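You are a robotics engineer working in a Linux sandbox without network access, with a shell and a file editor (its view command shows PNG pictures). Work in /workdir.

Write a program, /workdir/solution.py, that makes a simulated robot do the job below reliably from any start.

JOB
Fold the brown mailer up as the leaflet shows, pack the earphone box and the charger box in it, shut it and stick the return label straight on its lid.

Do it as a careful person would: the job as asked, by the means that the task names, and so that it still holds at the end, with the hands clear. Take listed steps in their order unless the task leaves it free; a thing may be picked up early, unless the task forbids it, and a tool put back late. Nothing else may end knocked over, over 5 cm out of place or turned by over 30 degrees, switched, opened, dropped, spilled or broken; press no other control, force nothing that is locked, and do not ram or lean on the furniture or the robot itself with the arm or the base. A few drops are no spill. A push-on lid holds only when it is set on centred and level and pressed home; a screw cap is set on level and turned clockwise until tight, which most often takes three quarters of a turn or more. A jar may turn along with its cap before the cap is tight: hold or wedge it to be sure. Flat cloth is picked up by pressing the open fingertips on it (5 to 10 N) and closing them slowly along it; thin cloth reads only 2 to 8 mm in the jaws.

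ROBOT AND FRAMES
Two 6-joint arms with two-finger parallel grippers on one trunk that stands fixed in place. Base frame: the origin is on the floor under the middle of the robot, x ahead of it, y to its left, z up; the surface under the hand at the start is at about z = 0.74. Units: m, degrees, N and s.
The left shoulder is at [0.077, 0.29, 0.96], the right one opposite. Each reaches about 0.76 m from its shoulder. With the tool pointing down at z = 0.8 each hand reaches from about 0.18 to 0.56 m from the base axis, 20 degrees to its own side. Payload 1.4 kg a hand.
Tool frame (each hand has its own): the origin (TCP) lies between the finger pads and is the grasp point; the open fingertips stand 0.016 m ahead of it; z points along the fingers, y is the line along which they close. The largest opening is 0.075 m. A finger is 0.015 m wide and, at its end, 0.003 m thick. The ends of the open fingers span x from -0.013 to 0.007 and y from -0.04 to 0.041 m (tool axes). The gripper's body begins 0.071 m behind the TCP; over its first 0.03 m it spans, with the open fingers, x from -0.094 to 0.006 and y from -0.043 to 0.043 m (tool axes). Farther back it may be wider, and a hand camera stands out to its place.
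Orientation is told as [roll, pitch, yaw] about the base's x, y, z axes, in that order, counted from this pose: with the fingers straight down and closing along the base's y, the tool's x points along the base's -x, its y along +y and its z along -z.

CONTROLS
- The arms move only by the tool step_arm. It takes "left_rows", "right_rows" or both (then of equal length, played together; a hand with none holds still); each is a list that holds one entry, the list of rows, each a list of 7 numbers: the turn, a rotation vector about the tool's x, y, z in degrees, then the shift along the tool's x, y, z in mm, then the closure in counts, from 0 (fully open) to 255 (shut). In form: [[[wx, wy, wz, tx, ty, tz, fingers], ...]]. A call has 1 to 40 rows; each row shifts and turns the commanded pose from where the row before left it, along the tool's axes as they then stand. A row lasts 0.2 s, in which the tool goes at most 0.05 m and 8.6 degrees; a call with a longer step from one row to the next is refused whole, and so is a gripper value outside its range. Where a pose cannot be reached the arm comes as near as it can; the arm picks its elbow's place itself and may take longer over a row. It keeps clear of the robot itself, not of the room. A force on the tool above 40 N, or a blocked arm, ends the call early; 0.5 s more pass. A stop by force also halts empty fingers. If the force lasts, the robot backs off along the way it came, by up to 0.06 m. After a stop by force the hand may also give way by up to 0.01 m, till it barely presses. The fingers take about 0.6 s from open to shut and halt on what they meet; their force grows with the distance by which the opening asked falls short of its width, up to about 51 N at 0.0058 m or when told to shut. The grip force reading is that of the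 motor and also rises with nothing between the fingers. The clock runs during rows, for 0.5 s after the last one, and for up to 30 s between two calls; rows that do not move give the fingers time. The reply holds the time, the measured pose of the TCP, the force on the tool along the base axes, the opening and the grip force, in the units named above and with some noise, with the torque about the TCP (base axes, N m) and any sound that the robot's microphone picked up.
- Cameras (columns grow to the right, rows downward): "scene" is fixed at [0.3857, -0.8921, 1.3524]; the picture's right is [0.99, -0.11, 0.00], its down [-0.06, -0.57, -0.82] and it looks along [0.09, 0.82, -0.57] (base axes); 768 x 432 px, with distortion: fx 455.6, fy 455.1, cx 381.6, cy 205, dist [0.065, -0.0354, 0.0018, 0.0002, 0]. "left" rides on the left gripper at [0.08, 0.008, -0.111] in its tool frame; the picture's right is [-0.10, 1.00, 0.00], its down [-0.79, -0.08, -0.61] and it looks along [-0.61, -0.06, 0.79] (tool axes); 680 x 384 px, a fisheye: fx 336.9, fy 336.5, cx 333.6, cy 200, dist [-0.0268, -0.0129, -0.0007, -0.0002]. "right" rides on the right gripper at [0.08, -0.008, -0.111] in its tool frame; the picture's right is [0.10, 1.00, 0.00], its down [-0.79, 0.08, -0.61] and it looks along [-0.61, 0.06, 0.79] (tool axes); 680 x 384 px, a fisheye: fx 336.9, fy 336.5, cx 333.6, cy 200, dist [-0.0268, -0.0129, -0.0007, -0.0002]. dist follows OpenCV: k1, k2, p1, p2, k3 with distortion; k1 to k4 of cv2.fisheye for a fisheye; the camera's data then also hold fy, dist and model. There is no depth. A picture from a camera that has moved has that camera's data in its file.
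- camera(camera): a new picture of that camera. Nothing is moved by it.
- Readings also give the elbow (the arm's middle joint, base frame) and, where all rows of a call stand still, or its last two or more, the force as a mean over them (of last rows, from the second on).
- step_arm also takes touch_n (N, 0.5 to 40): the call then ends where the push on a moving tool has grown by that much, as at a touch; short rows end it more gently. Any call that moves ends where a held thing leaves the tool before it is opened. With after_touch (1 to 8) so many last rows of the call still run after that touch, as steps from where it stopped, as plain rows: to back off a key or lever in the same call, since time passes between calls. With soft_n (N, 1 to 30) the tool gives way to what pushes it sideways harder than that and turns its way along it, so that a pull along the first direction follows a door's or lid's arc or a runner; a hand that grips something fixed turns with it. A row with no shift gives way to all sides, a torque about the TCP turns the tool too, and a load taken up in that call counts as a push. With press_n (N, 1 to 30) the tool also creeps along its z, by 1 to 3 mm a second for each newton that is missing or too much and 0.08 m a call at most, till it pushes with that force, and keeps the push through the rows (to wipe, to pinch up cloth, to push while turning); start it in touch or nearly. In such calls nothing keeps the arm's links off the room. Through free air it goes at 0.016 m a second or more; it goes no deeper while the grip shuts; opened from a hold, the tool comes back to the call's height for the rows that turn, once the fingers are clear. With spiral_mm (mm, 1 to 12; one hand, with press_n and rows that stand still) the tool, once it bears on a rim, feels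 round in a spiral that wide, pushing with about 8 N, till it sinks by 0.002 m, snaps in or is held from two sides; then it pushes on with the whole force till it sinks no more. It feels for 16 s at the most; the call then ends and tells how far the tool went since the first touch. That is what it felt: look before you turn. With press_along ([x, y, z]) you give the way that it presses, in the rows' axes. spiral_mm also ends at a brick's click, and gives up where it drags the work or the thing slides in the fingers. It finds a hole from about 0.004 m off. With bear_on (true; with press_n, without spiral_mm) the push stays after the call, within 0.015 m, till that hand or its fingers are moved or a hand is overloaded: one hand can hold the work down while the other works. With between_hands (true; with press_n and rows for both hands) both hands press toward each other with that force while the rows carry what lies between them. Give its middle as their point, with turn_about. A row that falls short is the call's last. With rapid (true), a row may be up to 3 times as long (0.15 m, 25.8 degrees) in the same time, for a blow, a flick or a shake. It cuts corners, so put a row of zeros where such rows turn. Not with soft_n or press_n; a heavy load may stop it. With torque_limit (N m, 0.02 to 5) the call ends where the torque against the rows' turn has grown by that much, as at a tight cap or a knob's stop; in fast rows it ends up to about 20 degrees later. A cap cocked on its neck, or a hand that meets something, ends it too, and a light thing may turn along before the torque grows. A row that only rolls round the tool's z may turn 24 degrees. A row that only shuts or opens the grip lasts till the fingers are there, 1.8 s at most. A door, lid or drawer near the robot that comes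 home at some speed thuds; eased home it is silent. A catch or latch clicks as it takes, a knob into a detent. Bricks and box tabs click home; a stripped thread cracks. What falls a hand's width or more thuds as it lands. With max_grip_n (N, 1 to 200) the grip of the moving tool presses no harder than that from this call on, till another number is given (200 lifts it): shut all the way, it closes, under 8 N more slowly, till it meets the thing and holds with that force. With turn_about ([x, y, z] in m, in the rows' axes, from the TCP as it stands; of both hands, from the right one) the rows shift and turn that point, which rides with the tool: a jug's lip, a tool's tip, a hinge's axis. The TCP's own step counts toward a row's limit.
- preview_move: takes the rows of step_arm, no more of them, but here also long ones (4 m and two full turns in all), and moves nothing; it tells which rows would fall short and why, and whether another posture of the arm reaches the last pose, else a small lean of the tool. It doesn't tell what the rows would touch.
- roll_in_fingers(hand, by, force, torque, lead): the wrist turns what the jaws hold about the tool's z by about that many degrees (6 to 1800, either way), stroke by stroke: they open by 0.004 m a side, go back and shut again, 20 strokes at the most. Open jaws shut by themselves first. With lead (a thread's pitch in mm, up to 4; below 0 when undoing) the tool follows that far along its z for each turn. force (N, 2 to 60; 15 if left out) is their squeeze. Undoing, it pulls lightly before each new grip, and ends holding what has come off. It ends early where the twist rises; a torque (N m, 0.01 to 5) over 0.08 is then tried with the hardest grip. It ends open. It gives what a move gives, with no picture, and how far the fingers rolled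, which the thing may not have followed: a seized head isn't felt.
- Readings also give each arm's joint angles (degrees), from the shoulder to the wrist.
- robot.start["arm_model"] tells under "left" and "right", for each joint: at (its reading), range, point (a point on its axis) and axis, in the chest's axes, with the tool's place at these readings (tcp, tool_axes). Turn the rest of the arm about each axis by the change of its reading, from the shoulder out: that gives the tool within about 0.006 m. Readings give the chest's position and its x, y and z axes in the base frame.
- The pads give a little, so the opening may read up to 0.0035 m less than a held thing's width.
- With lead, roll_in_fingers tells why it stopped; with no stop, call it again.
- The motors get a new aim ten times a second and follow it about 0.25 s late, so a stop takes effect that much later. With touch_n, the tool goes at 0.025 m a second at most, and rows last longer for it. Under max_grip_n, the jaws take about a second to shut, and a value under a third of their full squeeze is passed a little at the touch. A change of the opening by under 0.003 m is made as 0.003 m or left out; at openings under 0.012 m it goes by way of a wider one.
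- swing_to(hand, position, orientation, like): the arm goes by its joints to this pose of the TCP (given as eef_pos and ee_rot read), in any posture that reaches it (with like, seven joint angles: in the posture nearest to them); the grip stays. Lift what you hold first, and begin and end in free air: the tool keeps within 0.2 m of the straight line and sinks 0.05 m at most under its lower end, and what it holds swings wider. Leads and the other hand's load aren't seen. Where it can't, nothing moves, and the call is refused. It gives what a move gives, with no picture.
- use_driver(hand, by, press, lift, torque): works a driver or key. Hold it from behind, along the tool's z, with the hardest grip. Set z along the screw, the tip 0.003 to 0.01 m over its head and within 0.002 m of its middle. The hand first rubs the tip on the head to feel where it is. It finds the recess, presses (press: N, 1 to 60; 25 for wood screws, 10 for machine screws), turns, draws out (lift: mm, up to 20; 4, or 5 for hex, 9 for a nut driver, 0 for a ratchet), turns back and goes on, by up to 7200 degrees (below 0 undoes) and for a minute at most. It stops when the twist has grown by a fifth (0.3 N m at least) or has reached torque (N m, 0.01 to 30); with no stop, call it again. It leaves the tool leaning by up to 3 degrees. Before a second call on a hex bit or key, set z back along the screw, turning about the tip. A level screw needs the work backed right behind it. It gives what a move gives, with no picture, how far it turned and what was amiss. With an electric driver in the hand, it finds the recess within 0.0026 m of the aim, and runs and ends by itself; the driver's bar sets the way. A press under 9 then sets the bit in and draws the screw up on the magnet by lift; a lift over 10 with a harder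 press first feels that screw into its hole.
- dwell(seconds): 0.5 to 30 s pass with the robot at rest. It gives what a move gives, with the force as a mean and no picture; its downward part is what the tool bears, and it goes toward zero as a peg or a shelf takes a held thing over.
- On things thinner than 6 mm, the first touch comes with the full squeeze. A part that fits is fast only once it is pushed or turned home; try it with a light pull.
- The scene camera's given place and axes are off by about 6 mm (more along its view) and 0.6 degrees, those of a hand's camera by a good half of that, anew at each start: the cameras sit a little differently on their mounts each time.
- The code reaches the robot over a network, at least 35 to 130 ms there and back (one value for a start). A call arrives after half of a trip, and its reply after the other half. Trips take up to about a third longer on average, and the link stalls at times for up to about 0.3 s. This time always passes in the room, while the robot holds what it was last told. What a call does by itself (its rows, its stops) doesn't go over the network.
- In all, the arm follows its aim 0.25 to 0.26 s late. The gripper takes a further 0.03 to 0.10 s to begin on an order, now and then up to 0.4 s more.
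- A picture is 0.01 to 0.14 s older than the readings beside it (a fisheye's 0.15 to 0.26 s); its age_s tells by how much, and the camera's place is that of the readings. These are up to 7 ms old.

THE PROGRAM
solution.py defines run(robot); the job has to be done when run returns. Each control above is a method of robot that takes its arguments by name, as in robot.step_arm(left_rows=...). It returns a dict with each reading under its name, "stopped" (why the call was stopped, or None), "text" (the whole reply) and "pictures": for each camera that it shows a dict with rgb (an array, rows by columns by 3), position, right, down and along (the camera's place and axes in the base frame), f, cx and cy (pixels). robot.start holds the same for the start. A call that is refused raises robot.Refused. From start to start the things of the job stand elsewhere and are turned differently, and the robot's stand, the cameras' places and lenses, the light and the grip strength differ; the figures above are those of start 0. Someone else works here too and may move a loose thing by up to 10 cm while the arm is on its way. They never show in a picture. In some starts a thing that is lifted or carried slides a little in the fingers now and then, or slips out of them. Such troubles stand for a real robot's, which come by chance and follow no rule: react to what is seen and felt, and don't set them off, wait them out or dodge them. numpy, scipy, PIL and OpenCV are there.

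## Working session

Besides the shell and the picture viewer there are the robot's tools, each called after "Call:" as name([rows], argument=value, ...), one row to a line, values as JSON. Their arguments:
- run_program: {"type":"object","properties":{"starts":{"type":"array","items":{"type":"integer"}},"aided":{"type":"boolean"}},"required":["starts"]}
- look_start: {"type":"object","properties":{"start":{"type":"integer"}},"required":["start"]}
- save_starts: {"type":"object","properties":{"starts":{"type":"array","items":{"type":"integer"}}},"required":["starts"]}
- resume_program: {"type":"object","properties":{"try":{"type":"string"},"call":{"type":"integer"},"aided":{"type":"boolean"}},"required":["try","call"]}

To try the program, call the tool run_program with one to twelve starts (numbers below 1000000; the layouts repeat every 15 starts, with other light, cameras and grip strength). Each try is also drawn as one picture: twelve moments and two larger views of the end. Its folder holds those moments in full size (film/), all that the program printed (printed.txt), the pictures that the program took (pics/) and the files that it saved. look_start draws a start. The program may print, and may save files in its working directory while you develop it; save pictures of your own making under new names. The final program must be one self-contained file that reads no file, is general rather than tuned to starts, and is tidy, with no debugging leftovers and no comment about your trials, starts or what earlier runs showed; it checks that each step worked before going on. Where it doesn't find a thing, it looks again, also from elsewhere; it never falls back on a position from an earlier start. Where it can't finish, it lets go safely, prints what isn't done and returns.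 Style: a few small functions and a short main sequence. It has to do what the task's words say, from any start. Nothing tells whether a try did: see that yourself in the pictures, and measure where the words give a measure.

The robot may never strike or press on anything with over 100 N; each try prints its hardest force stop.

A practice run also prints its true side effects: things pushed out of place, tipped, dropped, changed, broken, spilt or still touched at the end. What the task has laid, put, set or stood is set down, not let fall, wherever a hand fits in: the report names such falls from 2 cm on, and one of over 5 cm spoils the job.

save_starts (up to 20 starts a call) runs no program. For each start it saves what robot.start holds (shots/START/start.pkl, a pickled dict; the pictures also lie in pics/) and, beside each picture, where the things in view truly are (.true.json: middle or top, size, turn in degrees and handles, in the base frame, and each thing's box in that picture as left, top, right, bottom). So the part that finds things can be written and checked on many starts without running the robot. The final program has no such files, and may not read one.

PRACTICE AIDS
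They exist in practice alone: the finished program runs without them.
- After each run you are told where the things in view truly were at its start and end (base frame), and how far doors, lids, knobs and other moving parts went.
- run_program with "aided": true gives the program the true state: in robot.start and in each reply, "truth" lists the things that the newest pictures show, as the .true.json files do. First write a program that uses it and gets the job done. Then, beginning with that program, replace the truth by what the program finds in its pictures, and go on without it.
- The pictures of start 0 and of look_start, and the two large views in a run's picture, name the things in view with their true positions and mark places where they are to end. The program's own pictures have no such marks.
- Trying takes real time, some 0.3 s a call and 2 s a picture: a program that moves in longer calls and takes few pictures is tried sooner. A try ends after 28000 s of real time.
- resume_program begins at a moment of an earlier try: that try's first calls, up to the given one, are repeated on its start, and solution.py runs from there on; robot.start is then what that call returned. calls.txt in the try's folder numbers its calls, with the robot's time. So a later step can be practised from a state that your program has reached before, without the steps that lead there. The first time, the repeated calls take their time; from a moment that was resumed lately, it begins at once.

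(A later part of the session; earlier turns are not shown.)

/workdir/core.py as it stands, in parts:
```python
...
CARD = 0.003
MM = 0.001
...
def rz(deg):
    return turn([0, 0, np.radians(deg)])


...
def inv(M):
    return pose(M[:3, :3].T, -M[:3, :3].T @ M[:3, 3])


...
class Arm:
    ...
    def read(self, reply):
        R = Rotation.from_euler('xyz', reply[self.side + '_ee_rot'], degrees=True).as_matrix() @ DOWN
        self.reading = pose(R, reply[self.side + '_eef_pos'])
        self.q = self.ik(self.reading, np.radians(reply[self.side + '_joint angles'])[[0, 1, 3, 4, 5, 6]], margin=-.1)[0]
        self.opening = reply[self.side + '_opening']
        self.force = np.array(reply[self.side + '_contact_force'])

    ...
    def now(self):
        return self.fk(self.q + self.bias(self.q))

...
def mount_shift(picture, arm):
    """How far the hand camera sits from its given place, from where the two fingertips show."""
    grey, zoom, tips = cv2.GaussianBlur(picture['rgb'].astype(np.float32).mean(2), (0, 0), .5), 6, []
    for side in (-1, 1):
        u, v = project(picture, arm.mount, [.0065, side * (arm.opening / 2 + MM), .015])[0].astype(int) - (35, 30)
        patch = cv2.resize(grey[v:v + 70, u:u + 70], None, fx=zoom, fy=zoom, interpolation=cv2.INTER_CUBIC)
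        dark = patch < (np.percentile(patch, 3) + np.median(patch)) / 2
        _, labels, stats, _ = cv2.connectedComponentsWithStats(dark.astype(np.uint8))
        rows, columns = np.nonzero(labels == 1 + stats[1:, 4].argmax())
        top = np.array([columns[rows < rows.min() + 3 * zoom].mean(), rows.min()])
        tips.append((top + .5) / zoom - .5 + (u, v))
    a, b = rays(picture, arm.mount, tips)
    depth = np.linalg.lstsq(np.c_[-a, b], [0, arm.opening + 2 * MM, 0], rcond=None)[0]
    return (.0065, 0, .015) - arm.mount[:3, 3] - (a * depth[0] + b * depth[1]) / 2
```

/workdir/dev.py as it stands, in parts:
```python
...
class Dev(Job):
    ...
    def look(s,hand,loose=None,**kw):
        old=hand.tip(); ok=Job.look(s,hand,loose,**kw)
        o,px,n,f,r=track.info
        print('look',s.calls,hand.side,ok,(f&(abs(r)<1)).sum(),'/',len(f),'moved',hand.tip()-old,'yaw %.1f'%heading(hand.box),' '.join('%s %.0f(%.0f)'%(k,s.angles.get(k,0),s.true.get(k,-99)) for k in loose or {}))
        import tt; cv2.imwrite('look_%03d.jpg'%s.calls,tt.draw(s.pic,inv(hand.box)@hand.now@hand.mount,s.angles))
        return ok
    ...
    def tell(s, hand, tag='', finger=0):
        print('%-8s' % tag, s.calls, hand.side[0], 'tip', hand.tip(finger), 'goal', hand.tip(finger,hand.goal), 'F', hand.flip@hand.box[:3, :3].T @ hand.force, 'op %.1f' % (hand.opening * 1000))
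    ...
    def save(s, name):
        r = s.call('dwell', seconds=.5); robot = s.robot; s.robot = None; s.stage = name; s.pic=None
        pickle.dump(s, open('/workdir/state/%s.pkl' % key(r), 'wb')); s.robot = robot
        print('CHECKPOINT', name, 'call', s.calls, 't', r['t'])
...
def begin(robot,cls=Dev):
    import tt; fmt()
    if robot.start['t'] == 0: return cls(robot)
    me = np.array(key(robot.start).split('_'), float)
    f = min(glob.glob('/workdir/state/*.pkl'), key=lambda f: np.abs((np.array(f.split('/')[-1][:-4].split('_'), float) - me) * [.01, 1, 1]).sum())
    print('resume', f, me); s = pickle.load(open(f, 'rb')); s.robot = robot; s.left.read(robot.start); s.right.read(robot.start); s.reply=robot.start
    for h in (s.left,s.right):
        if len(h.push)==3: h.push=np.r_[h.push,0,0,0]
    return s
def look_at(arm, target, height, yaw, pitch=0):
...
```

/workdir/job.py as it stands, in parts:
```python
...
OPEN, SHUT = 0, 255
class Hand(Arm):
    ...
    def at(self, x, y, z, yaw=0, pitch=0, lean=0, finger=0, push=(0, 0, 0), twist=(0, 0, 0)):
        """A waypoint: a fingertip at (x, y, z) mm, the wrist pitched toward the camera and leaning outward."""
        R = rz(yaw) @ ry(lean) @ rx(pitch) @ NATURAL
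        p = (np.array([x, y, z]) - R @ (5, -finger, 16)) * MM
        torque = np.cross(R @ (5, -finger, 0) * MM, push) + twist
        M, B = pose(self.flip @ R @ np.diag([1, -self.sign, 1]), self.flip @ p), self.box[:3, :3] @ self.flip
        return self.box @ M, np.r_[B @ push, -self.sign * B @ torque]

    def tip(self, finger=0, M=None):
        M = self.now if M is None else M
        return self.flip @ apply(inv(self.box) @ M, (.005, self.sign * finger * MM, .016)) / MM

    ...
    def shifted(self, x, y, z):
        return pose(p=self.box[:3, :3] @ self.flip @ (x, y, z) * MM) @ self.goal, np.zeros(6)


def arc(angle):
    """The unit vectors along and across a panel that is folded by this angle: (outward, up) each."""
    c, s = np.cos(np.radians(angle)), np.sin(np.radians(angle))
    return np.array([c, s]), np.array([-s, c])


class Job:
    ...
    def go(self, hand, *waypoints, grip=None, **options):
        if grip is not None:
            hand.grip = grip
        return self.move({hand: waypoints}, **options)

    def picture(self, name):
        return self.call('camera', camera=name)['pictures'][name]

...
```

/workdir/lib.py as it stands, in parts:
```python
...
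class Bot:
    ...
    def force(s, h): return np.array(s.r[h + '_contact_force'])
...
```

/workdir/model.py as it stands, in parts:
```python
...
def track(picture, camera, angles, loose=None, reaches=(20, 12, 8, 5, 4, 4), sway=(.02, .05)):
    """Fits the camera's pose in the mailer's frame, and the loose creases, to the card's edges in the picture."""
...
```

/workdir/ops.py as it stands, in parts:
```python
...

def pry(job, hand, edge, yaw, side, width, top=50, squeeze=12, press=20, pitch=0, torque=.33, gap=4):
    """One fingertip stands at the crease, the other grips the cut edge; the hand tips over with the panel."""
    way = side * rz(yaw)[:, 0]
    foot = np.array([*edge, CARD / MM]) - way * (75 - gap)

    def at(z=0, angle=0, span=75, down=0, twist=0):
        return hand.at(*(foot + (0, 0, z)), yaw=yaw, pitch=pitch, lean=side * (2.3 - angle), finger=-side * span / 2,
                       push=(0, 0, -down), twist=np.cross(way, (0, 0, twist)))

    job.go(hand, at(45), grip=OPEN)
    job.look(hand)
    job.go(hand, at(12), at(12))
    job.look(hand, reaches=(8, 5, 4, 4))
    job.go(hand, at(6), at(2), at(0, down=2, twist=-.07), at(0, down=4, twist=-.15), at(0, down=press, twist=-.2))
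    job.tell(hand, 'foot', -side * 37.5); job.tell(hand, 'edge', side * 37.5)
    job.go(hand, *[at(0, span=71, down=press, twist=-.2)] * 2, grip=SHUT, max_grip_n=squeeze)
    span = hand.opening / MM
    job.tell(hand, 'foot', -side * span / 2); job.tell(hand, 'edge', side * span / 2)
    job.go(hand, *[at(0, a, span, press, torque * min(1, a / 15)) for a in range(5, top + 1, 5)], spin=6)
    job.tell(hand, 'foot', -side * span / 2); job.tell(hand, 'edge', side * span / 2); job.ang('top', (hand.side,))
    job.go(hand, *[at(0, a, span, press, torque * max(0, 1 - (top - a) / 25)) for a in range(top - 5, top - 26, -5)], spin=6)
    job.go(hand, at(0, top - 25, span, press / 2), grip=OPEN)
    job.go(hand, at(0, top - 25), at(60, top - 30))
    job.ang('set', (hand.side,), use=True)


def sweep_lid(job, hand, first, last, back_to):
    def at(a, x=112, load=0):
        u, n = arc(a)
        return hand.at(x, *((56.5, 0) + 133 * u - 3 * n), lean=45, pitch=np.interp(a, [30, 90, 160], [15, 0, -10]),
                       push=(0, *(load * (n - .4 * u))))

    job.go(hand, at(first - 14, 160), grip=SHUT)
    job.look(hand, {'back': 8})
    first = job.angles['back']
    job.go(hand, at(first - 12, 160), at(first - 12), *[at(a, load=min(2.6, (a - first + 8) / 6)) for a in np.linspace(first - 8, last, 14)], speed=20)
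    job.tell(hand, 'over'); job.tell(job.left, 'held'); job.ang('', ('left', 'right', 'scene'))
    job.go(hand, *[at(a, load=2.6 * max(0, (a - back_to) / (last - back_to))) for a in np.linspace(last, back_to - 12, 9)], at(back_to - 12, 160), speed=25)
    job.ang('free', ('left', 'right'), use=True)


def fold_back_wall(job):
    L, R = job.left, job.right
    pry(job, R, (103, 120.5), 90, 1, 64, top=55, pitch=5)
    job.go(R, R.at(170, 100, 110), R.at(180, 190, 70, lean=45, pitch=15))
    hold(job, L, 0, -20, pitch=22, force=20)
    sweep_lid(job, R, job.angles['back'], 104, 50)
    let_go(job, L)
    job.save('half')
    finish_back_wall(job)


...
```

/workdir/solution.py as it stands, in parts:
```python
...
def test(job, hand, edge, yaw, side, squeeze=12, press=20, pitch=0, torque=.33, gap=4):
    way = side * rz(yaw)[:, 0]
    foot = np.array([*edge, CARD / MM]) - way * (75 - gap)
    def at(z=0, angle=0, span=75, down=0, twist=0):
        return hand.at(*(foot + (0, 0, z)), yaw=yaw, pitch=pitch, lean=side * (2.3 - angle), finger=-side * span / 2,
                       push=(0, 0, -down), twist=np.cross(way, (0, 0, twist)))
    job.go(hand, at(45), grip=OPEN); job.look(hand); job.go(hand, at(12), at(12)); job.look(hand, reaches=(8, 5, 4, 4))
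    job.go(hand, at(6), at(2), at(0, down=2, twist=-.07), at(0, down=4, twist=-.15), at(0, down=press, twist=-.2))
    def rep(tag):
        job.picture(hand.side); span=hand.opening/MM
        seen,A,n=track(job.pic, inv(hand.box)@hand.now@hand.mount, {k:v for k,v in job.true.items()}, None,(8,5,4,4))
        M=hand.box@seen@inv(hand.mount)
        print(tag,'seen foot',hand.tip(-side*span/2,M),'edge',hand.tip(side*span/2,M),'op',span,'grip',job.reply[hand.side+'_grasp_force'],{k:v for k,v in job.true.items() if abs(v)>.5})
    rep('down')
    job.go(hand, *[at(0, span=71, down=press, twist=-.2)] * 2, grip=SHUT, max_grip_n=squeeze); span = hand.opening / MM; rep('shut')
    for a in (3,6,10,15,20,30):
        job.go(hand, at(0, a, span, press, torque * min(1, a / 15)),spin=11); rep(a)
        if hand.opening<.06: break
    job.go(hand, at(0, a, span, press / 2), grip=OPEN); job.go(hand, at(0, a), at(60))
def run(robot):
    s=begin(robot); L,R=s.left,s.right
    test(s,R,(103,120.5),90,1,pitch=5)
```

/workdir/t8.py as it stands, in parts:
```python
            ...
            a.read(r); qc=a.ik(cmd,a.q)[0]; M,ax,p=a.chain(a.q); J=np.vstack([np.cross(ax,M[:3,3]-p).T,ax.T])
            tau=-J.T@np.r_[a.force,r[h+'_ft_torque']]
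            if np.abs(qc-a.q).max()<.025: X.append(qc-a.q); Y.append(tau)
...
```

Call:
resume_program(try="runs/016_start8", call=16, aided=true)

```text
start 8: the program ran to its end; ended at 48 s after 16 calls; force stops 0; side effects: none; picture: runs/024_start8/film.png
truly, at the start (base frame, m): brown mailer middle [0.346, -0.119, 0.741], turned -91.0 degrees; earphone box middle [0.285, 0.273, 0.749], turned 2.0 degrees; brown mailer inside top [0.35, -0.119, 0.743], turned -91.0 degrees; charger box middle [0.406, 0.283, 0.75], turned -30.0 degrees; return label middle [0.547, 0.166, 0.815], turned -59.0 degrees; brown mailer left inner wall middle [0.348, 0.081, 0.741], turned to 0.0 degrees (shut 90.0, open 0.0); brown mailer front wall middle [0.256, -0.118, 0.741], turned to 0.0 degrees (shut 90.0, open 0.0); brown mailer left wall top middle [0.348, 0.045, 0.741], turned to 0.0 degrees (shut 90.0, open 0.0); brown mailer left front ear middle [0.259, -0.003, 0.741], turned to -0.0 degrees (shut 90.0, open 0.0); brown mailer left outer wall middle [0.347, 0.008, 0.741], turned to -0.0 degrees (shut 90.0, open 0.0); brown mailer right front ear middle [0.257, -0.233, 0.741], turned to -0.0 degrees (shut 90.0, open 0.0); label feeder middle [0.582, 0.187, 0.777], turned -59.0 degrees; brown mailer right outer wall middle [0.345, -0.246, 0.741], turned to -0.0 degrees (shut 90.0, open 0.0); brown mailer back wall middle [0.436, -0.12, 0.741], turned to -0.0 degrees (shut 90.0, open 0.0); brown mailer left back ear middle [0.436, -0.005, 0.741], turned to 0.0 degrees (shut 90.0, open 0.0); brown mailer right wall top middle [0.345, -0.283, 0.741], turned to 0.0 degrees (shut 90.0, open 0.0)
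truly, at the end (base frame, m): brown mailer middle [0.349, -0.119, 0.742], turned -90.0 degrees; earphone box middle [0.285, 0.273, 0.749], turned 2.0 degrees; brown mailer inside top [0.353, -0.119, 0.743], turned -90.0 degrees; charger box middle [0.406, 0.283, 0.75], turned -30.0 degrees; return label middle [0.547, 0.166, 0.815], turned -59.0 degrees; brown mailer right back ear middle [0.437, -0.234, 0.742], turned to 0.2 degrees (shut 90.0, open 0.0); brown mailer right outer wall middle [0.348, -0.246, 0.742], turned to 0.0 degrees (shut 90.0, open 0.0); brown mailer right lid wing middle [0.527, -0.226, 0.742], turned to 0.1 degrees (shut 90.0, open 0.0); brown mailer back wall middle [0.439, -0.119, 0.741], turned to 0.0 degrees (shut 90.0, open 0.0); brown mailer right wall top middle [0.348, -0.283, 0.742], turned to 0.1 degrees (shut 90.0, open 0.0); brown mailer right inner wall middle [0.348, -0.319, 0.742], turned to 0.0 degrees (shut 90.0, open 0.0); brown mailer lid middle [0.527, -0.12, 0.742], turned to 0.0 degrees (shut 90.0, open 0.0); brown mailer right front ear middle [0.259, -0.234, 0.742], turned to 0.2 degrees (shut 90.0, open 0.0); brown mailer front wall middle [0.259, -0.119, 0.742], turned to -0.0 degrees (shut 90.0, open 0.0); brown mailer tuck flap middle [0.612, -0.12, 0.742], turned to -0.0 degrees (shut 90.0, open 0.0); brown mailer left back ear middle [0.438, -0.004, 0.741], turned to -0.0 degrees (shut 90.0, open 0.0)
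truly, parts that move: brown mailer left inner wall turns from 90 (shut) to 0 (open) degrees: 0 at the start, 0 to 0 on the way, 0 at the end; brown mailer front wall turns from 90 (shut) to 0 (open) degrees: 0 at the start, 0 to 0 on the way, -0 at the end; brown mailer left wall top turns from 90 (shut) to 0 (open) degrees: 0 at the start, 0 to 0 on the way, 0 at the end; brown mailer left front ear turns from 90 (shut) to 0 (open) degrees: -0 at the start, -0 to -0 on the way, -0 at the end; brown mailer left outer wall turns from 90 (shut) to 0 (open) degrees: -0 at the start, -0 to -0 on the way, -0 at the end; brown mailer right front ear turns from 90 (shut) to 0 (open) degrees: -0 at the start, -0 to 0.2 on the way, 0.2 at the end; brown mailer right outer wall turns from 90 (shut) to 0 (open) degrees: -0 at the start, -0 to 0.1 on the way, 0 at the end; brown mailer back wall turns from 90 (shut) to 0 (open) degrees: -0 at the start, -0 to 3.4 on the way, 0 at the end
resume /workdir/state/31.4_0.2986_-0.3053.pkl [31.4  0.3 -0.3]
look 19 right True 166 / 346 moved [ 5.5 -1.4 -4. ] yaw -90.5 
look 22 right True 162 / 346 moved [ 0.2 -0.2 -0.7] yaw -90.6 
down seen foot [102.   48.3   5.2] edge [102.8 122.7   1.7] op 74.5 grip 0.2 {}
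shut seen foot [102.   48.5   5. ] edge [102.9 121.5   1.9] op 73.1 grip 7.7 {}
3 seen foot [101.8  48.4   5.7] edge [102.4 121.2   6.1] op 72.8 grip 7.1 {'back': 3.4}
6 seen foot [102.   52.7   5. ] edge [102.8  96.2   6.5] op 43.49999999999999 grip 0.6 {}
```

```bash
cd /workdir; sed -i 's/    test(s,R,(103,120.5),90,1,pitch=5)/    test(s,R,(103,120.5),90,1,pitch=5,squeeze=20,press=24)/; s/for a in (3,6,10,15,20,30)/for a in (3,6,10,15,20,30,40,50)/' solution.py
```

```text
(no output)
```

Call:
resume_program(try="runs/016_start8", call=16, aided=true)

```text
start 8: the program ran to its end; ended at 52 s after 22 calls; force stops 0; side effects: none; picture: runs/025_start8/film.png
truly, at the start (base frame, m): brown mailer middle [0.346, -0.119, 0.741], turned -91.0 degrees; earphone box middle [0.285, 0.273, 0.749], turned 2.0 degrees; brown mailer inside top [0.35, -0.119, 0.743], turned -91.0 degrees; charger box middle [0.406, 0.283, 0.75], turned -30.0 degrees; return label middle [0.547, 0.166, 0.815], turned -59.0 degrees; brown mailer left inner wall middle [0.348, 0.081, 0.741], turned to 0.0 degrees (shut 90.0, open 0.0); brown mailer front wall middle [0.256, -0.118, 0.741], turned to 0.0 degrees (shut 90.0, open 0.0); brown mailer left wall top middle [0.348, 0.045, 0.741], turned to 0.0 degrees (shut 90.0, open 0.0); brown mailer left front ear middle [0.259, -0.003, 0.741], turned to -0.0 degrees (shut 90.0, open 0.0); brown mailer left outer wall middle [0.347, 0.008, 0.741], turned to -0.0 degrees (shut 90.0, open 0.0); brown mailer right front ear middle [0.257, -0.233, 0.741], turned to -0.0 degrees (shut 90.0, open 0.0); label feeder middle [0.582, 0.187, 0.777], turned -59.0 degrees; brown mailer right outer wall middle [0.345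, -0.246, 0.741], turned to -0.0 degrees (shut 90.0, open 0.0); brown mailer back wall middle [0.436, -0.12, 0.741], turned to -0.0 degrees (shut 90.0, open 0.0); brown mailer left back ear middle [0.436, -0.005, 0.741], turned to 0.0 degrees (shut 90.0, open 0.0); brown mailer right wall top middle [0.345, -0.283, 0.741], turned to 0.0 degrees (shut 90.0, open 0.0)
truly, at the end (base frame, m): brown mailer middle [0.35, -0.119, 0.742], turned -90.0 degrees; earphone box middle [0.285, 0.273, 0.749], turned 2.0 degrees; brown mailer inside top [0.354, -0.119, 0.743], turned -90.0 degrees; charger box middle [0.406, 0.283, 0.75], turned -30.0 degrees; return label middle [0.547, 0.166, 0.815], turned -59.0 degrees; brown mailer right back ear middle [0.438, -0.234, 0.742], turned to 0.5 degrees (shut 90.0, open 0.0); brown mailer right outer wall middle [0.349, -0.246, 0.741], turned to -0.0 degrees (shut 90.0, open 0.0); brown mailer right lid wing middle [0.527, -0.227, 0.742], turned to 0.1 degrees (shut 90.0, open 0.0); brown mailer back wall middle [0.44, -0.119, 0.742], turned to 0.0 degrees (shut 90.0, open 0.0); brown mailer right wall top middle [0.349, -0.283, 0.742], turned to 0.0 degrees (shut 90.0, open 0.0); brown mailer right inner wall middle [0.348, -0.319, 0.742], turned to -0.0 degrees (shut 90.0, open 0.0); brown mailer lid middle [0.528, -0.12, 0.742], turned to 0.1 degrees (shut 90.0, open 0.0); brown mailer right front ear middle [0.26, -0.233, 0.742], turned to 0.5 degrees (shut 90.0, open 0.0); brown mailer front wall middle [0.26, -0.118, 0.742], turned to -0.0 degrees (shut 90.0, open 0.0); brown mailer tuck flap middle [0.613, -0.12, 0.742], turned to -0.2 degrees (shut 90.0, open 0.0); brown mailer left back ear middle [0.439, -0.004, 0.742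], turned to -0.0 degrees (shut 90.0, open 0.0)
truly, parts that move: brown mailer left inner wall turns from 90 (shut) to 0 (open) degrees: 0 at the start, 0 to 0 on the way, 0 at the end; brown mailer front wall turns from 90 (shut) to 0 (open) degrees: 0 at the start, 0 to 0 on the way, -0 at the end; brown mailer left wall top turns from 90 (shut) to 0 (open) degrees: 0 at the start, 0 to 0 on the way, 0 at the end; brown mailer left front ear turns from 90 (shut) to 0 (open) degrees: -0 at the start, -0 to -0 on the way, -0 at the end; brown mailer left outer wall turns from 90 (shut) to 0 (open) degrees: -0 at the start, -0 to -0 on the way, -0 at the end; brown mailer right front ear turns from 90 (shut) to 0 (open) degrees: -0 at the start, -0 to 0.5 on the way, 0.5 at the end; brown mailer right outer wall turns from 90 (shut) to 0 (open) degrees: -0 at the start, -0 to 0.5 on the way, -0 at the end; brown mailer back wall turns from 90 (shut) to 0 (open) degrees: -0 at the start, -0 to 10.9 on the way, 0 at the end
resume /workdir/state/31.4_0.2986_-0.3053.pkl [31.4  0.3 -0.3]
look 19 right True 166 / 346 moved [ 5.5 -1.4 -4. ] yaw -90.5 
look 22 right True 162 / 349 moved [ 0.2 -0.3 -0.8] yaw -90.6 
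down seen foot [102.3  47.7   5.2] edge [103.1 122.1   1.7] op 74.5 grip 0.2 {}
shut seen foot [102.3  48.5   5. ] edge [103.  121.3   2.2] op 72.8 grip 16.9 {}
3 seen foot [102.1  48.2   5.4] edge [102.7 121.    5.8] op 72.8 grip 16.1 {'back': 3.4}
6 seen foot [102.1  48.1   5.3] edge [102.7 120.8   9.4] op 72.8 grip 16.1 {'back': 6.7}
10 seen foot [102.   48.1   5.4] edge [102.8 119.9  14. ] op 72.4 grip 15.9 {'back': 10.9}
15 seen foot [102.2  49.4   5.3] edge [103.2 114.2  18.2] op 66.0 grip 0.1 {}
20 seen foot [102.2  47.8   5.3] edge [103.1  98.6  19.5] op 52.699999999999996 grip 0.0 {}
```

```bash
cd /workdir; cat > solution.py <<'E'
import sys; sys.path.insert(0,'/workdir')
from dev import *
from ops import *
def run(robot):
    s=begin(robot); L,R=s.left,s.right; h=R
    s.go(h,h.at(60,20,50,yaw=90),grip=SHUT); s.look(h)
    for p,l in ((0,0),(-8,0),(-16,0),(-25,0),(-35,0),(8,0),(20,0),(35,0),(0,20),(0,40),(0,-20),(0,-40)):
        t=dict(yaw=90,pitch=p,lean=l)
        s.go(h,h.at(60,20,22,**t),h.at(60,20,12,**t),h.at(60,20,7,**t),h.at(60,20,3,push=(0,0,-2),**t),h.at(60,20,3,push=(0,0,-6),**t),h.at(60,20,3,push=(0,0,-6),**t))
        s.picture(h.side)
        seen,A,n=track(s.pic, inv(h.box)@h.now@h.mount, {}, None,(20,12,8,5,4,4))
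        M=seen@inv(h.mount); print(p,l,n,'z',h.tip(0,h.box@M)[2].round(2),'up in tool',(M[2,:3]*100).round(1),'read z',h.tip()[2].round(1),'F',h.force[2])
        s.go(h,h.shifted(0,0,18))
E
```

```text
(no output)
```

Call:
resume_program(try="runs/016_start8", call=16)

```text
start 8: the program ran to its end; ended at 83 s after 39 calls; force stops 0; side effects: none; picture: runs/026_start8/film.png
truly, at the start (base frame, m): brown mailer middle [0.346, -0.119, 0.741], turned -91.0 degrees; earphone box middle [0.285, 0.273, 0.749], turned 2.0 degrees; brown mailer inside top [0.35, -0.119, 0.743], turned -91.0 degrees; charger box middle [0.406, 0.283, 0.75], turned -30.0 degrees; return label middle [0.547, 0.166, 0.815], turned -59.0 degrees; brown mailer left inner wall middle [0.348, 0.081, 0.741], turned to 0.0 degrees (shut 90.0, open 0.0); brown mailer front wall middle [0.256, -0.118, 0.741], turned to 0.0 degrees (shut 90.0, open 0.0); brown mailer left wall top middle [0.348, 0.045, 0.741], turned to 0.0 degrees (shut 90.0, open 0.0); brown mailer left front ear middle [0.259, -0.003, 0.741], turned to -0.0 degrees (shut 90.0, open 0.0); brown mailer left outer wall middle [0.347, 0.008, 0.741], turned to -0.0 degrees (shut 90.0, open 0.0); brown mailer right front ear middle [0.257, -0.233, 0.741], turned to -0.0 degrees (shut 90.0, open 0.0); label feeder middle [0.582, 0.187, 0.777], turned -59.0 degrees; brown mailer right outer wall middle [0.345, -0.246, 0.741], turned to -0.0 degrees (shut 90.0, open 0.0); brown mailer back wall middle [0.436, -0.12, 0.741], turned to -0.0 degrees (shut 90.0, open 0.0); brown mailer left back ear middle [0.436, -0.005, 0.741], turned to 0.0 degrees (shut 90.0, open 0.0); brown mailer right wall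 top middle [0.345, -0.283, 0.741], turned to 0.0 degrees (shut 90.0, open 0.0)
truly, at the end (base frame, m): brown mailer middle [0.349, -0.119, 0.741], turned -90.0 degrees; earphone box middle [0.285, 0.273, 0.749], turned 2.0 degrees; brown mailer inside top [0.353, -0.119, 0.743], turned -90.0 degrees; charger box middle [0.406, 0.283, 0.75], turned -30.0 degrees; return label middle [0.547, 0.166, 0.815], turned -59.0 degrees; brown mailer right outer wall middle [0.348, -0.246, 0.742], turned to 0.0 degrees (shut 90.0, open 0.0); brown mailer right back ear middle [0.437, -0.235, 0.742], turned to 0.0 degrees (shut 90.0, open 0.0); brown mailer back wall middle [0.439, -0.12, 0.742], turned to 0.0 degrees (shut 90.0, open 0.0); brown mailer right wall top middle [0.348, -0.283, 0.742], turned to -0.0 degrees (shut 90.0, open 0.0); brown mailer right front ear middle [0.259, -0.234, 0.742], turned to 0.0 degrees (shut 90.0, open 0.0); brown mailer front wall middle [0.259, -0.119, 0.742], turned to 0.0 degrees (shut 90.0, open 0.0); brown mailer right inner wall middle [0.348, -0.319, 0.742], turned to -0.0 degrees (shut 90.0, open 0.0); brown mailer right lid wing middle [0.527, -0.227, 0.742], turned to 0.0 degrees (shut 90.0, open 0.0); brown mailer left outer wall middle [0.349, 0.008, 0.742], turned to 0.0 degrees (shut 90.0, open 0.0); brown mailer lid middle [0.527, -0.12, 0.742], turned to -0.0 degrees (shut 90.0, open 0.0); brown mailer left back ear middle [0.438, -0.005, 0.742], turned to 0.0 degrees (shut 90.0, open 0.0)
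truly, parts that move: brown mailer left inner wall turns from 90 (shut) to 0 (open) degrees: 0 at the start, 0 to 0 on the way, 0 at the end; brown mailer front wall turns from 90 (shut) to 0 (open) degrees: 0 at the start, 0 to 0 on the way, 0 at the end; brown mailer left wall top turns from 90 (shut) to 0 (open) degrees: 0 at the start, 0 to 0 on the way, 0 at the end; brown mailer left front ear turns from 90 (shut) to 0 (open) degrees: -0 at the start, -0 to -0 on the way, -0 at the end; brown mailer left outer wall turns from 90 (shut) to 0 (open) degrees: -0 at the start, -0 to 0.1 on the way, 0 at the end; brown mailer right front ear turns from 90 (shut) to 0 (open) degrees: -0 at the start, -0 to -0 on the way, 0 at the end; brown mailer right outer wall turns from 90 (shut) to 0 (open) degrees: -0 at the start, -0 to -0 on the way, 0 at the end; brown mailer back wall turns from 90 (shut) to 0 (open) degrees: -0 at the start, -0 to -0 on the way, 0 at the end
resume /workdir/state/31.4_0.2986_-0.3053.pkl [31.4  0.3 -0.3]
look 19 right True 221 / 324 moved [ 1.1 -0.8 -3.9] yaw -90.5 
0 0 176 z 5.09 up in tool [   1.1    1.4 -100. ] read z 5.7 F 9.9
-8 0 180 z 6.72 up in tool [ 15.3   1.6 -98.8] read z 7.7 F 10.2
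-16 0 164 z 8.47 up in tool [ 30.1   2.2 -95.4] read z 9.9 F 10.9
-25 0 142 z 10.28 up in tool [ 44.6   1.9 -89.5] read z 12.3 F 11.6
-35 0 143 z 12.06 up in tool [ 59.4   1.9 -80.4] read z 14.6 F 11.1
8 0 187 z 4.88 up in tool [-13.4   1.2 -99.1] read z 5.1 F 9.1
20 0 196 z 4.96 up in tool [-33.6   0.9 -94.2] read z 4.7 F 9.9
35 0 227 z 4.95 up in tool [-57.3   1.1 -82. ] read z 4.8 F 9.4
0 20 117 z 5.17 up in tool [  0.9  36.5 -93.1] read z 7.6 F 9.7
  IK SHORT 47 55.9 [('right', array([ 22.1,  74.3,  52. ,  86.6,  78.2, -71.4]))]
0 40 85 z 7.94 up in tool [ -3.8  55.7 -83. ] read z 8.4 F 15.2
  IK SHORT 49 10.5 [('right', array([ 22.1,  72.1,  52. ,  86.6,  78.2, -71.4]))]
0 -20 204 z 5.24 up in tool [  2.1 -32.9 -94.4] read z 4.6 F 11.0
0 -40 171 z 5.5 up in tool [  3.6 -64.6 -76.3] read z 5.8 F 11.3
```

```bash
cd /workdir
python - <<'E'
c=open('core.py').read()
c=c.replace("[0, arm.opening + 2 * MM, 0]","[0, arm.opening + .7 * MM, 0]")
open('core.py','w').write(c)
j=open('job.py').read()
j=j.replace("R @ (5, -finger, 16)","R @ (6.5, -finger, 16)").replace("R @ (5, -finger, 0)","R @ (6.5, -finger, 0)").replace("(.005, self.sign","(.0065, self.sign")
open('job.py','w').write(j)
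d=open('dev.py').read()
d=d.replace("        if len(h.push)==3: h.push=np.r_[h.push,0,0,0]\n","        if len(h.push)==3: h.push=np.r_[h.push,0,0,0]; h.mount[:3,3]+=(-.00125,0,.00215)\n")
open('dev.py','w').write(d)
E
cat > solution.py <<'E'
import sys; sys.path.insert(0,'/workdir')
from dev import *
from ops import *
def test(job, hand, edge, yaw, side, squeeze=12, press=20, pitch=0, torque=.33, gap=4):
    way = side * rz(yaw)[:, 0]
    foot = np.array([*edge, CARD / MM]) - way * (75 - gap)
    def at(z=0, angle=0, span=75, down=0, twist=0):
        return hand.at(*(foot + (0, 0, z)), yaw=yaw, pitch=pitch, lean=side * (2.3 - angle), finger=-side * span / 2,
                       push=(0, 0, -down), twist=np.cross(way, (0, 0, twist)))
    job.go(hand, at(45), grip=OPEN); job.look(hand); job.go(hand, at(12), at(12)); job.look(hand, reaches=(8, 5, 4, 4))
    job.go(hand, at(6), at(2), at(0, down=2, twist=-.07), at(0, down=4, twist=-.15), at(0, down=press, twist=-.2))
    def rep(tag):
        job.picture(hand.side); span=hand.opening/MM
        seen,A,n=track(job.pic, inv(hand.box)@hand.now@hand.mount, {k:v for k,v in job.true.items()}, None,(8,5,4,4))
        M=hand.box@seen@inv(hand.mount)
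        print(tag,'foot',hand.tip(-side*span/2,M),'edge',hand.tip(side*span/2,M),'pitch %.1f'%np.degrees(-M[2,0]),'op %.1f'%span,'grip',job.reply[hand.side+'_grasp_force'],'Tq',job.reply[hand.side+'_ft_torque'],{k:v for k,v in job.true.items() if abs(v)>.5})
    rep('down')
    job.go(hand, *[at(0, span=71, down=press, twist=-.2)] * 2, grip=SHUT, max_grip_n=squeeze); span = hand.opening / MM; rep('shut')
    for a in (5,10,15,20,30,40,50):
        job.go(hand, at(0, a, span, press, torque * min(1, a / 15)),spin=11); rep(a)
        if hand.opening/MM<span-10: break
    job.go(hand, at(0, a/2, span, press / 2)); job.go(hand, at(0, a/2, span, press / 2), grip=OPEN); job.go(hand, at(0, a/2), at(60))
def run(robot):
    s=begin(robot); L,R=s.left,s.right
    test(s,R,(111,120.5),90,1,pitch=0,squeeze=20,press=24)
    s.go(R,R.at(100,0,100,yaw=90))
    test(s,R,(45,-123),90,-1,pitch=0,squeeze=12,press=20)
E
```

```text
(no output)
```

Call:
resume_program(try="runs/016_start8", call=16, aided=true)

```text
start 8: the program ran to its end; ended at 74 s after 49 calls; force stops 0; side effects: none; picture: runs/027_start8/film.png
truly, at the start (base frame, m): brown mailer middle [0.346, -0.119, 0.741], turned -91.0 degrees; earphone box middle [0.285, 0.273, 0.749], turned 2.0 degrees; brown mailer inside top [0.35, -0.119, 0.743], turned -91.0 degrees; charger box middle [0.406, 0.283, 0.75], turned -30.0 degrees; return label middle [0.547, 0.166, 0.815], turned -59.0 degrees; brown mailer left inner wall middle [0.348, 0.081, 0.741], turned to 0.0 degrees (shut 90.0, open 0.0); brown mailer front wall middle [0.256, -0.118, 0.741], turned to 0.0 degrees (shut 90.0, open 0.0); brown mailer left wall top middle [0.348, 0.045, 0.741], turned to 0.0 degrees (shut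 90.0, open 0.0); brown mailer left front ear middle [0.259, -0.003, 0.741], turned to -0.0 degrees (shut 90.0, open 0.0); brown mailer left outer wall middle [0.347, 0.008, 0.741], turned to -0.0 degrees (shut 90.0, open 0.0); brown mailer right front ear middle [0.257, -0.233, 0.741], turned to -0.0 degrees (shut 90.0, open 0.0); label feeder middle [0.582, 0.187, 0.777], turned -59.0 degrees; brown mailer right outer wall middle [0.345, -0.246, 0.741], turned to -0.0 degrees (shut 90.0, open 0.0); brown mailer back wall middle [0.436, -0.12, 0.741], turned to -0.0 degrees (shut 90.0, open 0.0); brown mailer left back ear middle [0.436, -0.005, 0.741], turned to 0.0 degrees (shut 90.0, open 0.0); brown mailer right wall top middle [0.345, -0.283, 0.741], turned to 0.0 degrees (shut 90.0, open 0.0)
truly, at the end (base frame, m): brown mailer middle [0.343, -0.119, 0.746], turned -90.0 degrees; earphone box middle [0.285, 0.273, 0.749], turned 2.0 degrees; brown mailer inside top [0.347, -0.119, 0.748], turned -90.0 degrees; charger box middle [0.406, 0.283, 0.75], turned -30.0 degrees; return label middle [0.547, 0.166, 0.815], turned -59.0 degrees; brown mailer front wall middle [0.257, -0.12, 0.765], turned to 20.2 degrees (shut 90.0, open 0.0); brown mailer right front ear middle [0.259, -0.235, 0.765], turned to 0.4 degrees (shut 90.0, open 0.0); brown mailer right outer wall middle [0.344, -0.246, 0.747], turned to 0.1 degrees (shut 90.0, open 0.0); brown mailer left front ear middle [0.257, -0.005, 0.765], turned to 0.0 degrees (shut 90.0, open 0.0); brown mailer right wall top middle [0.344, -0.283, 0.747], turned to 0.1 degrees (shut 90.0, open 0.0); brown mailer right inner wall middle [0.344, -0.319, 0.747], turned to -0.0 degrees (shut 90.0, open 0.0); brown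 mailer back wall middle [0.433, -0.118, 0.742], turned to 5.1 degrees (shut 90.0, open 0.0); brown mailer left outer wall middle [0.342, 0.008, 0.747], turned to 0.1 degrees (shut 90.0, open 0.0); brown mailer right back ear middle [0.432, -0.234, 0.742], turned to 0.3 degrees (shut 90.0, open 0.0); brown mailer left wall top middle [0.342, 0.045, 0.747], turned to -0.0 degrees (shut 90.0, open 0.0); brown mailer left back ear middle [0.431, -0.003, 0.742], turned to -0.0 degrees (shut 90.0, open 0.0)
truly, parts that move: brown mailer left inner wall turns from 90 (shut) to 0 (open) degrees: 0 at the start, 0 to 0 on the way, 0 at the end; brown mailer front wall turns from 90 (shut) to 0 (open) degrees: 0 at the start, 0 to 50.5 on the way, 20.2 at the end; brown mailer left wall top turns from 90 (shut) to 0 (open) degrees: 0 at the start, 0 to 0 on the way, -0 at the end; brown mailer left front ear turns from 90 (shut) to 0 (open) degrees: -0 at the start, -0 to -0 on the way, 0 at the end; brown mailer left outer wall turns from 90 (shut) to 0 (open) degrees: -0 at the start, -0 to 0.1 on the way, 0.1 at the end; brown mailer right front ear turns from 90 (shut) to 0 (open) degrees: -0 at the start, -0 to 0.5 on the way, 0.4 at the end; brown mailer right outer wall turns from 90 (shut) to 0 (open) degrees: -0 at the start, -0 to 0.5 on the way, 0.1 at the end; brown mailer back wall turns from 90 (shut) to 0 (open) degrees: -0 at the start, -0 to 20 on the way, 5.1 at the end
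resume /workdir/state/31.4_0.2986_-0.3053.pkl [31.4  0.3 -0.3]
look 19 right True 157 / 350 moved [ 5.7 -2.  -2.4] yaw -90.5 
look 22 right True 188 / 312 moved [ 0.5 -0.2 -0.7] yaw -90.5 
down foot [109.9  47.5   7.4] edge [110.9 121.9   3.8] pitch 0.0 op 74.5 grip 0.2 Tq [0.05, -0.73, 0.11] {}
shut foot [109.9  48.3   7.4] edge [111.  121.    4.1] pitch -0.0 op 72.8 grip 17.2 Tq [-0.09, 0.96, -0.09] {}
5 foot [109.6  47.9   7.5] edge [110.6 120.3   9.8] pitch 0.3 op 72.4 grip 16.3 Tq [-0.03, 1.04, -0.12] {'back': 5.2}
10 foot [109.6  47.6   7.5] edge [110.7 119.1  16. ] pitch 0.3 op 72.1 grip 16.3 Tq [0.0, 1.09, -0.04] {'back': 10.8, 'right back ear': 1.3}
15 foot [109.5  47.1   7.6] edge [110.8 117.2  22.5] pitch 0.2 op 71.7 grip 16.5 Tq [0.02, 1.08, -0.07] {'back': 16.2, 'right back ear': 4.8}
20 foot [109.1  58.5   7.4] edge [110.7 115.1  26.5] pitch 1.0 op 59.8 grip 16.1 Tq [0.04, 0.67, -0.03] {'back': 20.0, 'right back ear': 4.7}
look 41 right True 114 / 230 moved [-6.4  2.4 -2.6] yaw -89.8 
look 44 right True 83 / 211 moved [-1.5 -0.   0.4] yaw -89.9 
down foot [ 49.1 -56.9   5.5] edge [  49.3 -131.7    3.9] pitch -0.7 op 74.8 grip 0.0 Tq [0.2, -1.03, 0.03] {'back': 5.2}
shut foot [ 48.9 -56.4   7.9] edge [  49.4 -121.9    6.3] pitch -1.4 op 65.6 grip 12.8 Tq [0.22, -0.57, 0.07] {'back': 5.1}
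5 foot [ 49.2 -56.8   6.8] edge [  49.5 -121.9   11.2] pitch -0.8 op 65.3 grip 11.7 Tq [0.08, -0.88, -0.05] {'front': 5.7, 'back': 5.1}
10 foot [ 49.2 -57.    5.8] edge [  49.3 -121.6   15.6] pitch -0.3 op 65.3 grip 10.5 Tq [0.04, -1.03, 0.04] {'front': 10.9, 'back': 5.1}
15 foot [ 48.6 -57.4   5. ] edge [  48.7 -120.4   20.5] pitch 0.2 op 64.9 grip 10.3 Tq [0.07, -1.07, 0.06] {'front': 16.1, 'back': 5.1}
20 foot [ 48.3 -57.3   4.9] edge [  48.3 -118.8   25.7] pitch 0.5 op 64.9 grip 9.4 Tq [0.07, -0.98, 0.05] {'front': 21.0, 'back': 5.1}
30 foot [ 45.6 -57.5   3.3] edge [  45.3 -114.3   33.3] pitch 0.6 op 64.3 grip 6.6 Tq [0.1, -0.88, 0.02] {'front': 30.9, 'back': 5.1}
40 foot [ 41.6 -60.6   2.9] edge [  41.9 -110.4   41.3] pitch 0.6 op 62.9 grip 11.4 Tq [0.08, -0.71, -0.01] {'front': 40.5, 'back': 5.1}
50 foot [ 40.1 -55.2   5.8] edge [ 41.2 -98.   51.9] pitch 1.1 op 62.9 grip 10.9 Tq [0.05, -0.61, 0.04] {'front': 50.5, 'back': 5.1}
```

```bash
cd /workdir; sed -i 's/opening + .7 \* MM, 0\]/opening + 3.2 * MM, 0]/' core.py; sed -i 's/+=(-.00125,0,.00215)/+=(.00125,0,-.00215)/' dev.py
python - <<'E'
o=open('ops.py').read()
o=o.replace("pry(job, R, (103, 120.5), 90, 1, 64, top=55, pitch=5)","pry(job, R, (111, 120.5), 90, 1, 64, top=48, squeeze=14, press=23)\n    assert job.angles['back'] > 10")
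open('ops.py','w').write(o)
E
cat > solution.py <<'E'
import sys; sys.path.insert(0,'/workdir')
from dev import *
from ops import *
def run(robot):
    s=begin(robot); L,R=s.left,s.right
    fold_back_wall(s); s.save('back')
E
```

```text
(no output)
```

Call:
resume_program(try="runs/016_start8", call=16, aided=true)

```text
start 8: the program crashed; ended at 50 s after 14 calls; force stops 0; side effects: none; picture: runs/028_start8/film.png
truly, at the start (base frame, m): brown mailer middle [0.346, -0.119, 0.741], turned -91.0 degrees; earphone box middle [0.285, 0.273, 0.749], turned 2.0 degrees; brown mailer inside top [0.35, -0.119, 0.743], turned -91.0 degrees; charger box middle [0.406, 0.283, 0.75], turned -30.0 degrees; return label middle [0.547, 0.166, 0.815], turned -59.0 degrees; brown mailer left inner wall middle [0.348, 0.081, 0.741], turned to 0.0 degrees (shut 90.0, open 0.0); brown mailer front wall middle [0.256, -0.118, 0.741], turned to 0.0 degrees (shut 90.0, open 0.0); brown mailer left wall top middle [0.348, 0.045, 0.741], turned to 0.0 degrees (shut 90.0, open 0.0); brown mailer left front ear middle [0.259, -0.003, 0.741], turned to -0.0 degrees (shut 90.0, open 0.0); brown mailer left outer wall middle [0.347, 0.008, 0.741], turned to -0.0 degrees (shut 90.0, open 0.0); brown mailer right front ear middle [0.257, -0.233, 0.741], turned to -0.0 degrees (shut 90.0, open 0.0); label feeder middle [0.582, 0.187, 0.777], turned -59.0 degrees; brown mailer right outer wall middle [0.345, -0.246, 0.741], turned to -0.0 degrees (shut 90.0, open 0.0); brown mailer back wall middle [0.436, -0.12, 0.741], turned to -0.0 degrees (shut 90.0, open 0.0); brown mailer left back ear middle [0.436, -0.005, 0.741], turned to 0.0 degrees (shut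 90.0, open 0.0); brown mailer right wall top middle [0.345, -0.283, 0.741], turned to 0.0 degrees (shut 90.0, open 0.0)
truly, at the end (base frame, m): brown mailer middle [0.35, -0.118, 0.745], turned -90.0 degrees; earphone box middle [0.285, 0.273, 0.749], turned 2.0 degrees; brown mailer inside top [0.354, -0.118, 0.746], turned -90.0 degrees; charger box middle [0.406, 0.283, 0.75], turned -30.0 degrees; return label middle [0.547, 0.166, 0.815], turned -59.0 degrees; brown mailer right back ear middle [0.439, -0.232, 0.742], turned to -0.0 degrees (shut 90.0, open 0.0); brown mailer right outer wall middle [0.35, -0.245, 0.745], turned to 0.0 degrees (shut 90.0, open 0.0); brown mailer right wall top middle [0.351, -0.282, 0.745], turned to 0.6 degrees (shut 90.0, open 0.0); brown mailer right lid wing middle [0.529, -0.224, 0.742], turned to 0.0 degrees (shut 90.0, open 0.0); brown mailer back wall middle [0.44, -0.117, 0.742], turned to 4.8 degrees (shut 90.0, open 0.0); brown mailer right inner wall middle [0.351, -0.318, 0.746], turned to -0.0 degrees (shut 90.0, open 0.0); brown mailer lid middle [0.528, -0.117, 0.742], turned to -1.6 degrees (shut 90.0, open 0.0); brown mailer right front ear middle [0.262, -0.233, 0.751], turned to 0.3 degrees (shut 90.0, open 0.0); brown mailer front wall middle [0.26, -0.118, 0.751], turned to 0.0 degrees (shut 90.0, open 0.0); brown mailer tuck flap middle [0.613, -0.116, 0.742], turned to 0.1 degrees (shut 90.0, open 0.0); brown mailer left back ear middle [0.438, -0.002, 0.742], turned to -0.0 degrees (shut 90.0, open 0.0)
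truly, parts that move: brown mailer left inner wall turns from 90 (shut) to 0 (open) degrees: 0 at the start, 0 to 0 on the way, 0 at the end; brown mailer front wall turns from 90 (shut) to 0 (open) degrees: 0 at the start, 0 to 0 on the way, 0 at the end; brown mailer left wall top turns from 90 (shut) to 0 (open) degrees: 0 at the start, 0 to 0 on the way, 0 at the end; brown mailer left front ear turns from 90 (shut) to 0 (open) degrees: -0 at the start, -0 to -0 on the way, -0 at the end; brown mailer left outer wall turns from 90 (shut) to 0 (open) degrees: -0 at the start, -0.1 to -0 on the way, -0.1 at the end; brown mailer right front ear turns from 90 (shut) to 0 (open) degrees: -0 at the start, -0 to 0.3 on the way, 0.3 at the end; brown mailer right outer wall turns from 90 (shut) to 0 (open) degrees: -0 at the start, -0 to 0.1 on the way, 0 at the end; brown mailer back wall turns from 90 (shut) to 0 (open) degrees: -0 at the start, -0 to 4.8 on the way, 4.8 at the end
resume /workdir/state/31.4_0.2986_-0.3053.pkl [31.4  0.3 -0.3]
look 19 right True 157 / 350 moved [ 3.1 -2.2 -6.7] yaw -90.5 
look 22 right True 178 / 318 moved [ 0.4 -0.3 -0.6] yaw -90.5 
foot     23 r tip [109.1  47.2   2. ] goal [111.   49.5   3. ] F [ 0.6 -5.8 25.8] op 74.5
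edge     23 r tip [109.7 122.1  -1.3] goal [111.  124.4  -0. ] F [ 0.6 -5.8 25.8] op 74.5
foot     24 r tip [108.8  49.6   1.5] goal [111.   49.3   3. ] F [-0.5  1.1 20.7] op 71.4
edge     24 r tip [109.2 121.   -1.1] goal [111.  120.6   0.1] F [-0.5  1.1 20.7] op 71.4
foot     25 r tip [110.9  35.2 -10.9] goal [110.8  49.9   3.2] F [ 1.3  0.4 18.5] op 40.8
edge     25 r tip [112.   90.3  34.6] goal [110.8 102.3  51.7] F [ 1.3  0.4 18.5] op 40.8
  ANG top 26 [0.346, -0.118, 0.742] -90.0 0 back=4 lid=-2
  ANG set 30 [0.35, -0.118, 0.745] -90.0 4 back=5 lid=-2
Traceback (most recent call last):
  File "solution.py", line 6, in run
    fold_back_wall(s); s.save('back')
    ~~~~~~~~~~~~~~^^^
  File "/workdir/ops.py", line 60, in fold_back_wall
    assert job.angles['back'] > 10
           ^^^^^^^^^^^^^^^^^^^^^^^
AssertionError
```

```bash
cd /workdir; python - <<'E'
o=open('ops.py').read()
a=o.index("def pry("); b=o.index("def sweep_lid")
o=o[:a]+'''def pry(job, hand, edge, yaw, side, width, top=50, squeeze=15, press=22, pitch=0, torque=.33, gap=4):
    """One fingertip stands at the crease, the other grips the cut edge; the hand tips over with the panel."""
    way = side * rz(yaw)[:, 0]

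    def at(z=0, angle=0, span=width, down=0, twist=0, out=0):
        return hand.at(*((*edge, 3 + z) - way * (span - out)), yaw=yaw, pitch=pitch, lean=side * (2.5 - angle),
                       finger=-side * span / 2, push=(0, 0, -down), twist=np.cross(way, (0, 0, twist)))

    above = dict(span=75, out=gap)
    job.go(hand, at(45, **above), grip=OPEN)
    job.look(hand)
    job.go(hand, at(12, **above), at(12, **above))
    job.look(hand, reaches=(8, 5, 4, 4))
    job.go(hand, at(6, **above), at(2, **above), at(down=2, twist=-.07, **above), at(down=4, twist=-.2, **above))
    job.tell(hand, 'edge', side * 37.5)
    job.go(hand, at(down=4, twist=-.2), at(down=4, twist=-.2), grip=counts(width), max_grip_n=200)
    job.go(hand, at(down=press, twist=-.2))
    job.tell(hand, 'edge', side * hand.opening * 500)
    job.go(hand, *[at(down=press, twist=-.2)] * 2, grip=SHUT, max_grip_n=squeeze)
    job.tell(hand, 'edge', side * hand.opening * 500)
    job.go(hand, *[at(0, a, down=press, twist=torque * min(1, a / 15)) for a in range(5, top + 1, 5)], spin=6)
    job.tell(hand, 'edge', side * hand.opening * 500); job.ang('top', (hand.side,))
    job.go(hand, *[at(0, a, down=press, twist=torque * max(0, 1 - (top - a) / 25)) for a in range(top - 5, top - 26, -5)], spin=6)
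    job.go(hand, at(0, top - 25, down=press / 2), grip=counts(width + 5))
    job.go(hand, at(0, top - 25), at(60, top - 30))
    job.ang('set', (hand.side,), use=True)


'''+o[b:]
o=o.replace("top=48, squeeze=14, press=23)","top=45)").replace("assert job.angles['back'] > 10","assert job.angles['back'] > 4")
o=o.replace("    job.go(hand, at(first - 14, 160), grip=SHUT)","    job.go(hand, at(max(first - 14, 8), 160), grip=SHUT, max_grip_n=200)")
o=o.replace("    job.go(hand, at(first - 12, 160), at(first - 12), *[at(a, load=min(2.6, (a - first + 8) / 6)) for a in np.linspace(first - 8, last, 14)], speed=20)","    low = max(first - 14, 1.5)\n    job.go(hand, at(low, 160), at(low), *[at(a, load=np.clip((a - first + 5) / 6, 0, 2.6)) for a in np.linspace(low + 4, last, 14)], speed=20)")
open('ops.py','w').write(o)
j=open('job.py').read()
j=j.replace("def arc(angle):",'''def counts(opening):
    return int(round(SHUT * (1 - min(opening, 75) / 75)))


def arc(angle):''')
open('job.py','w').write(j)
E
```

```text
(no output)
```

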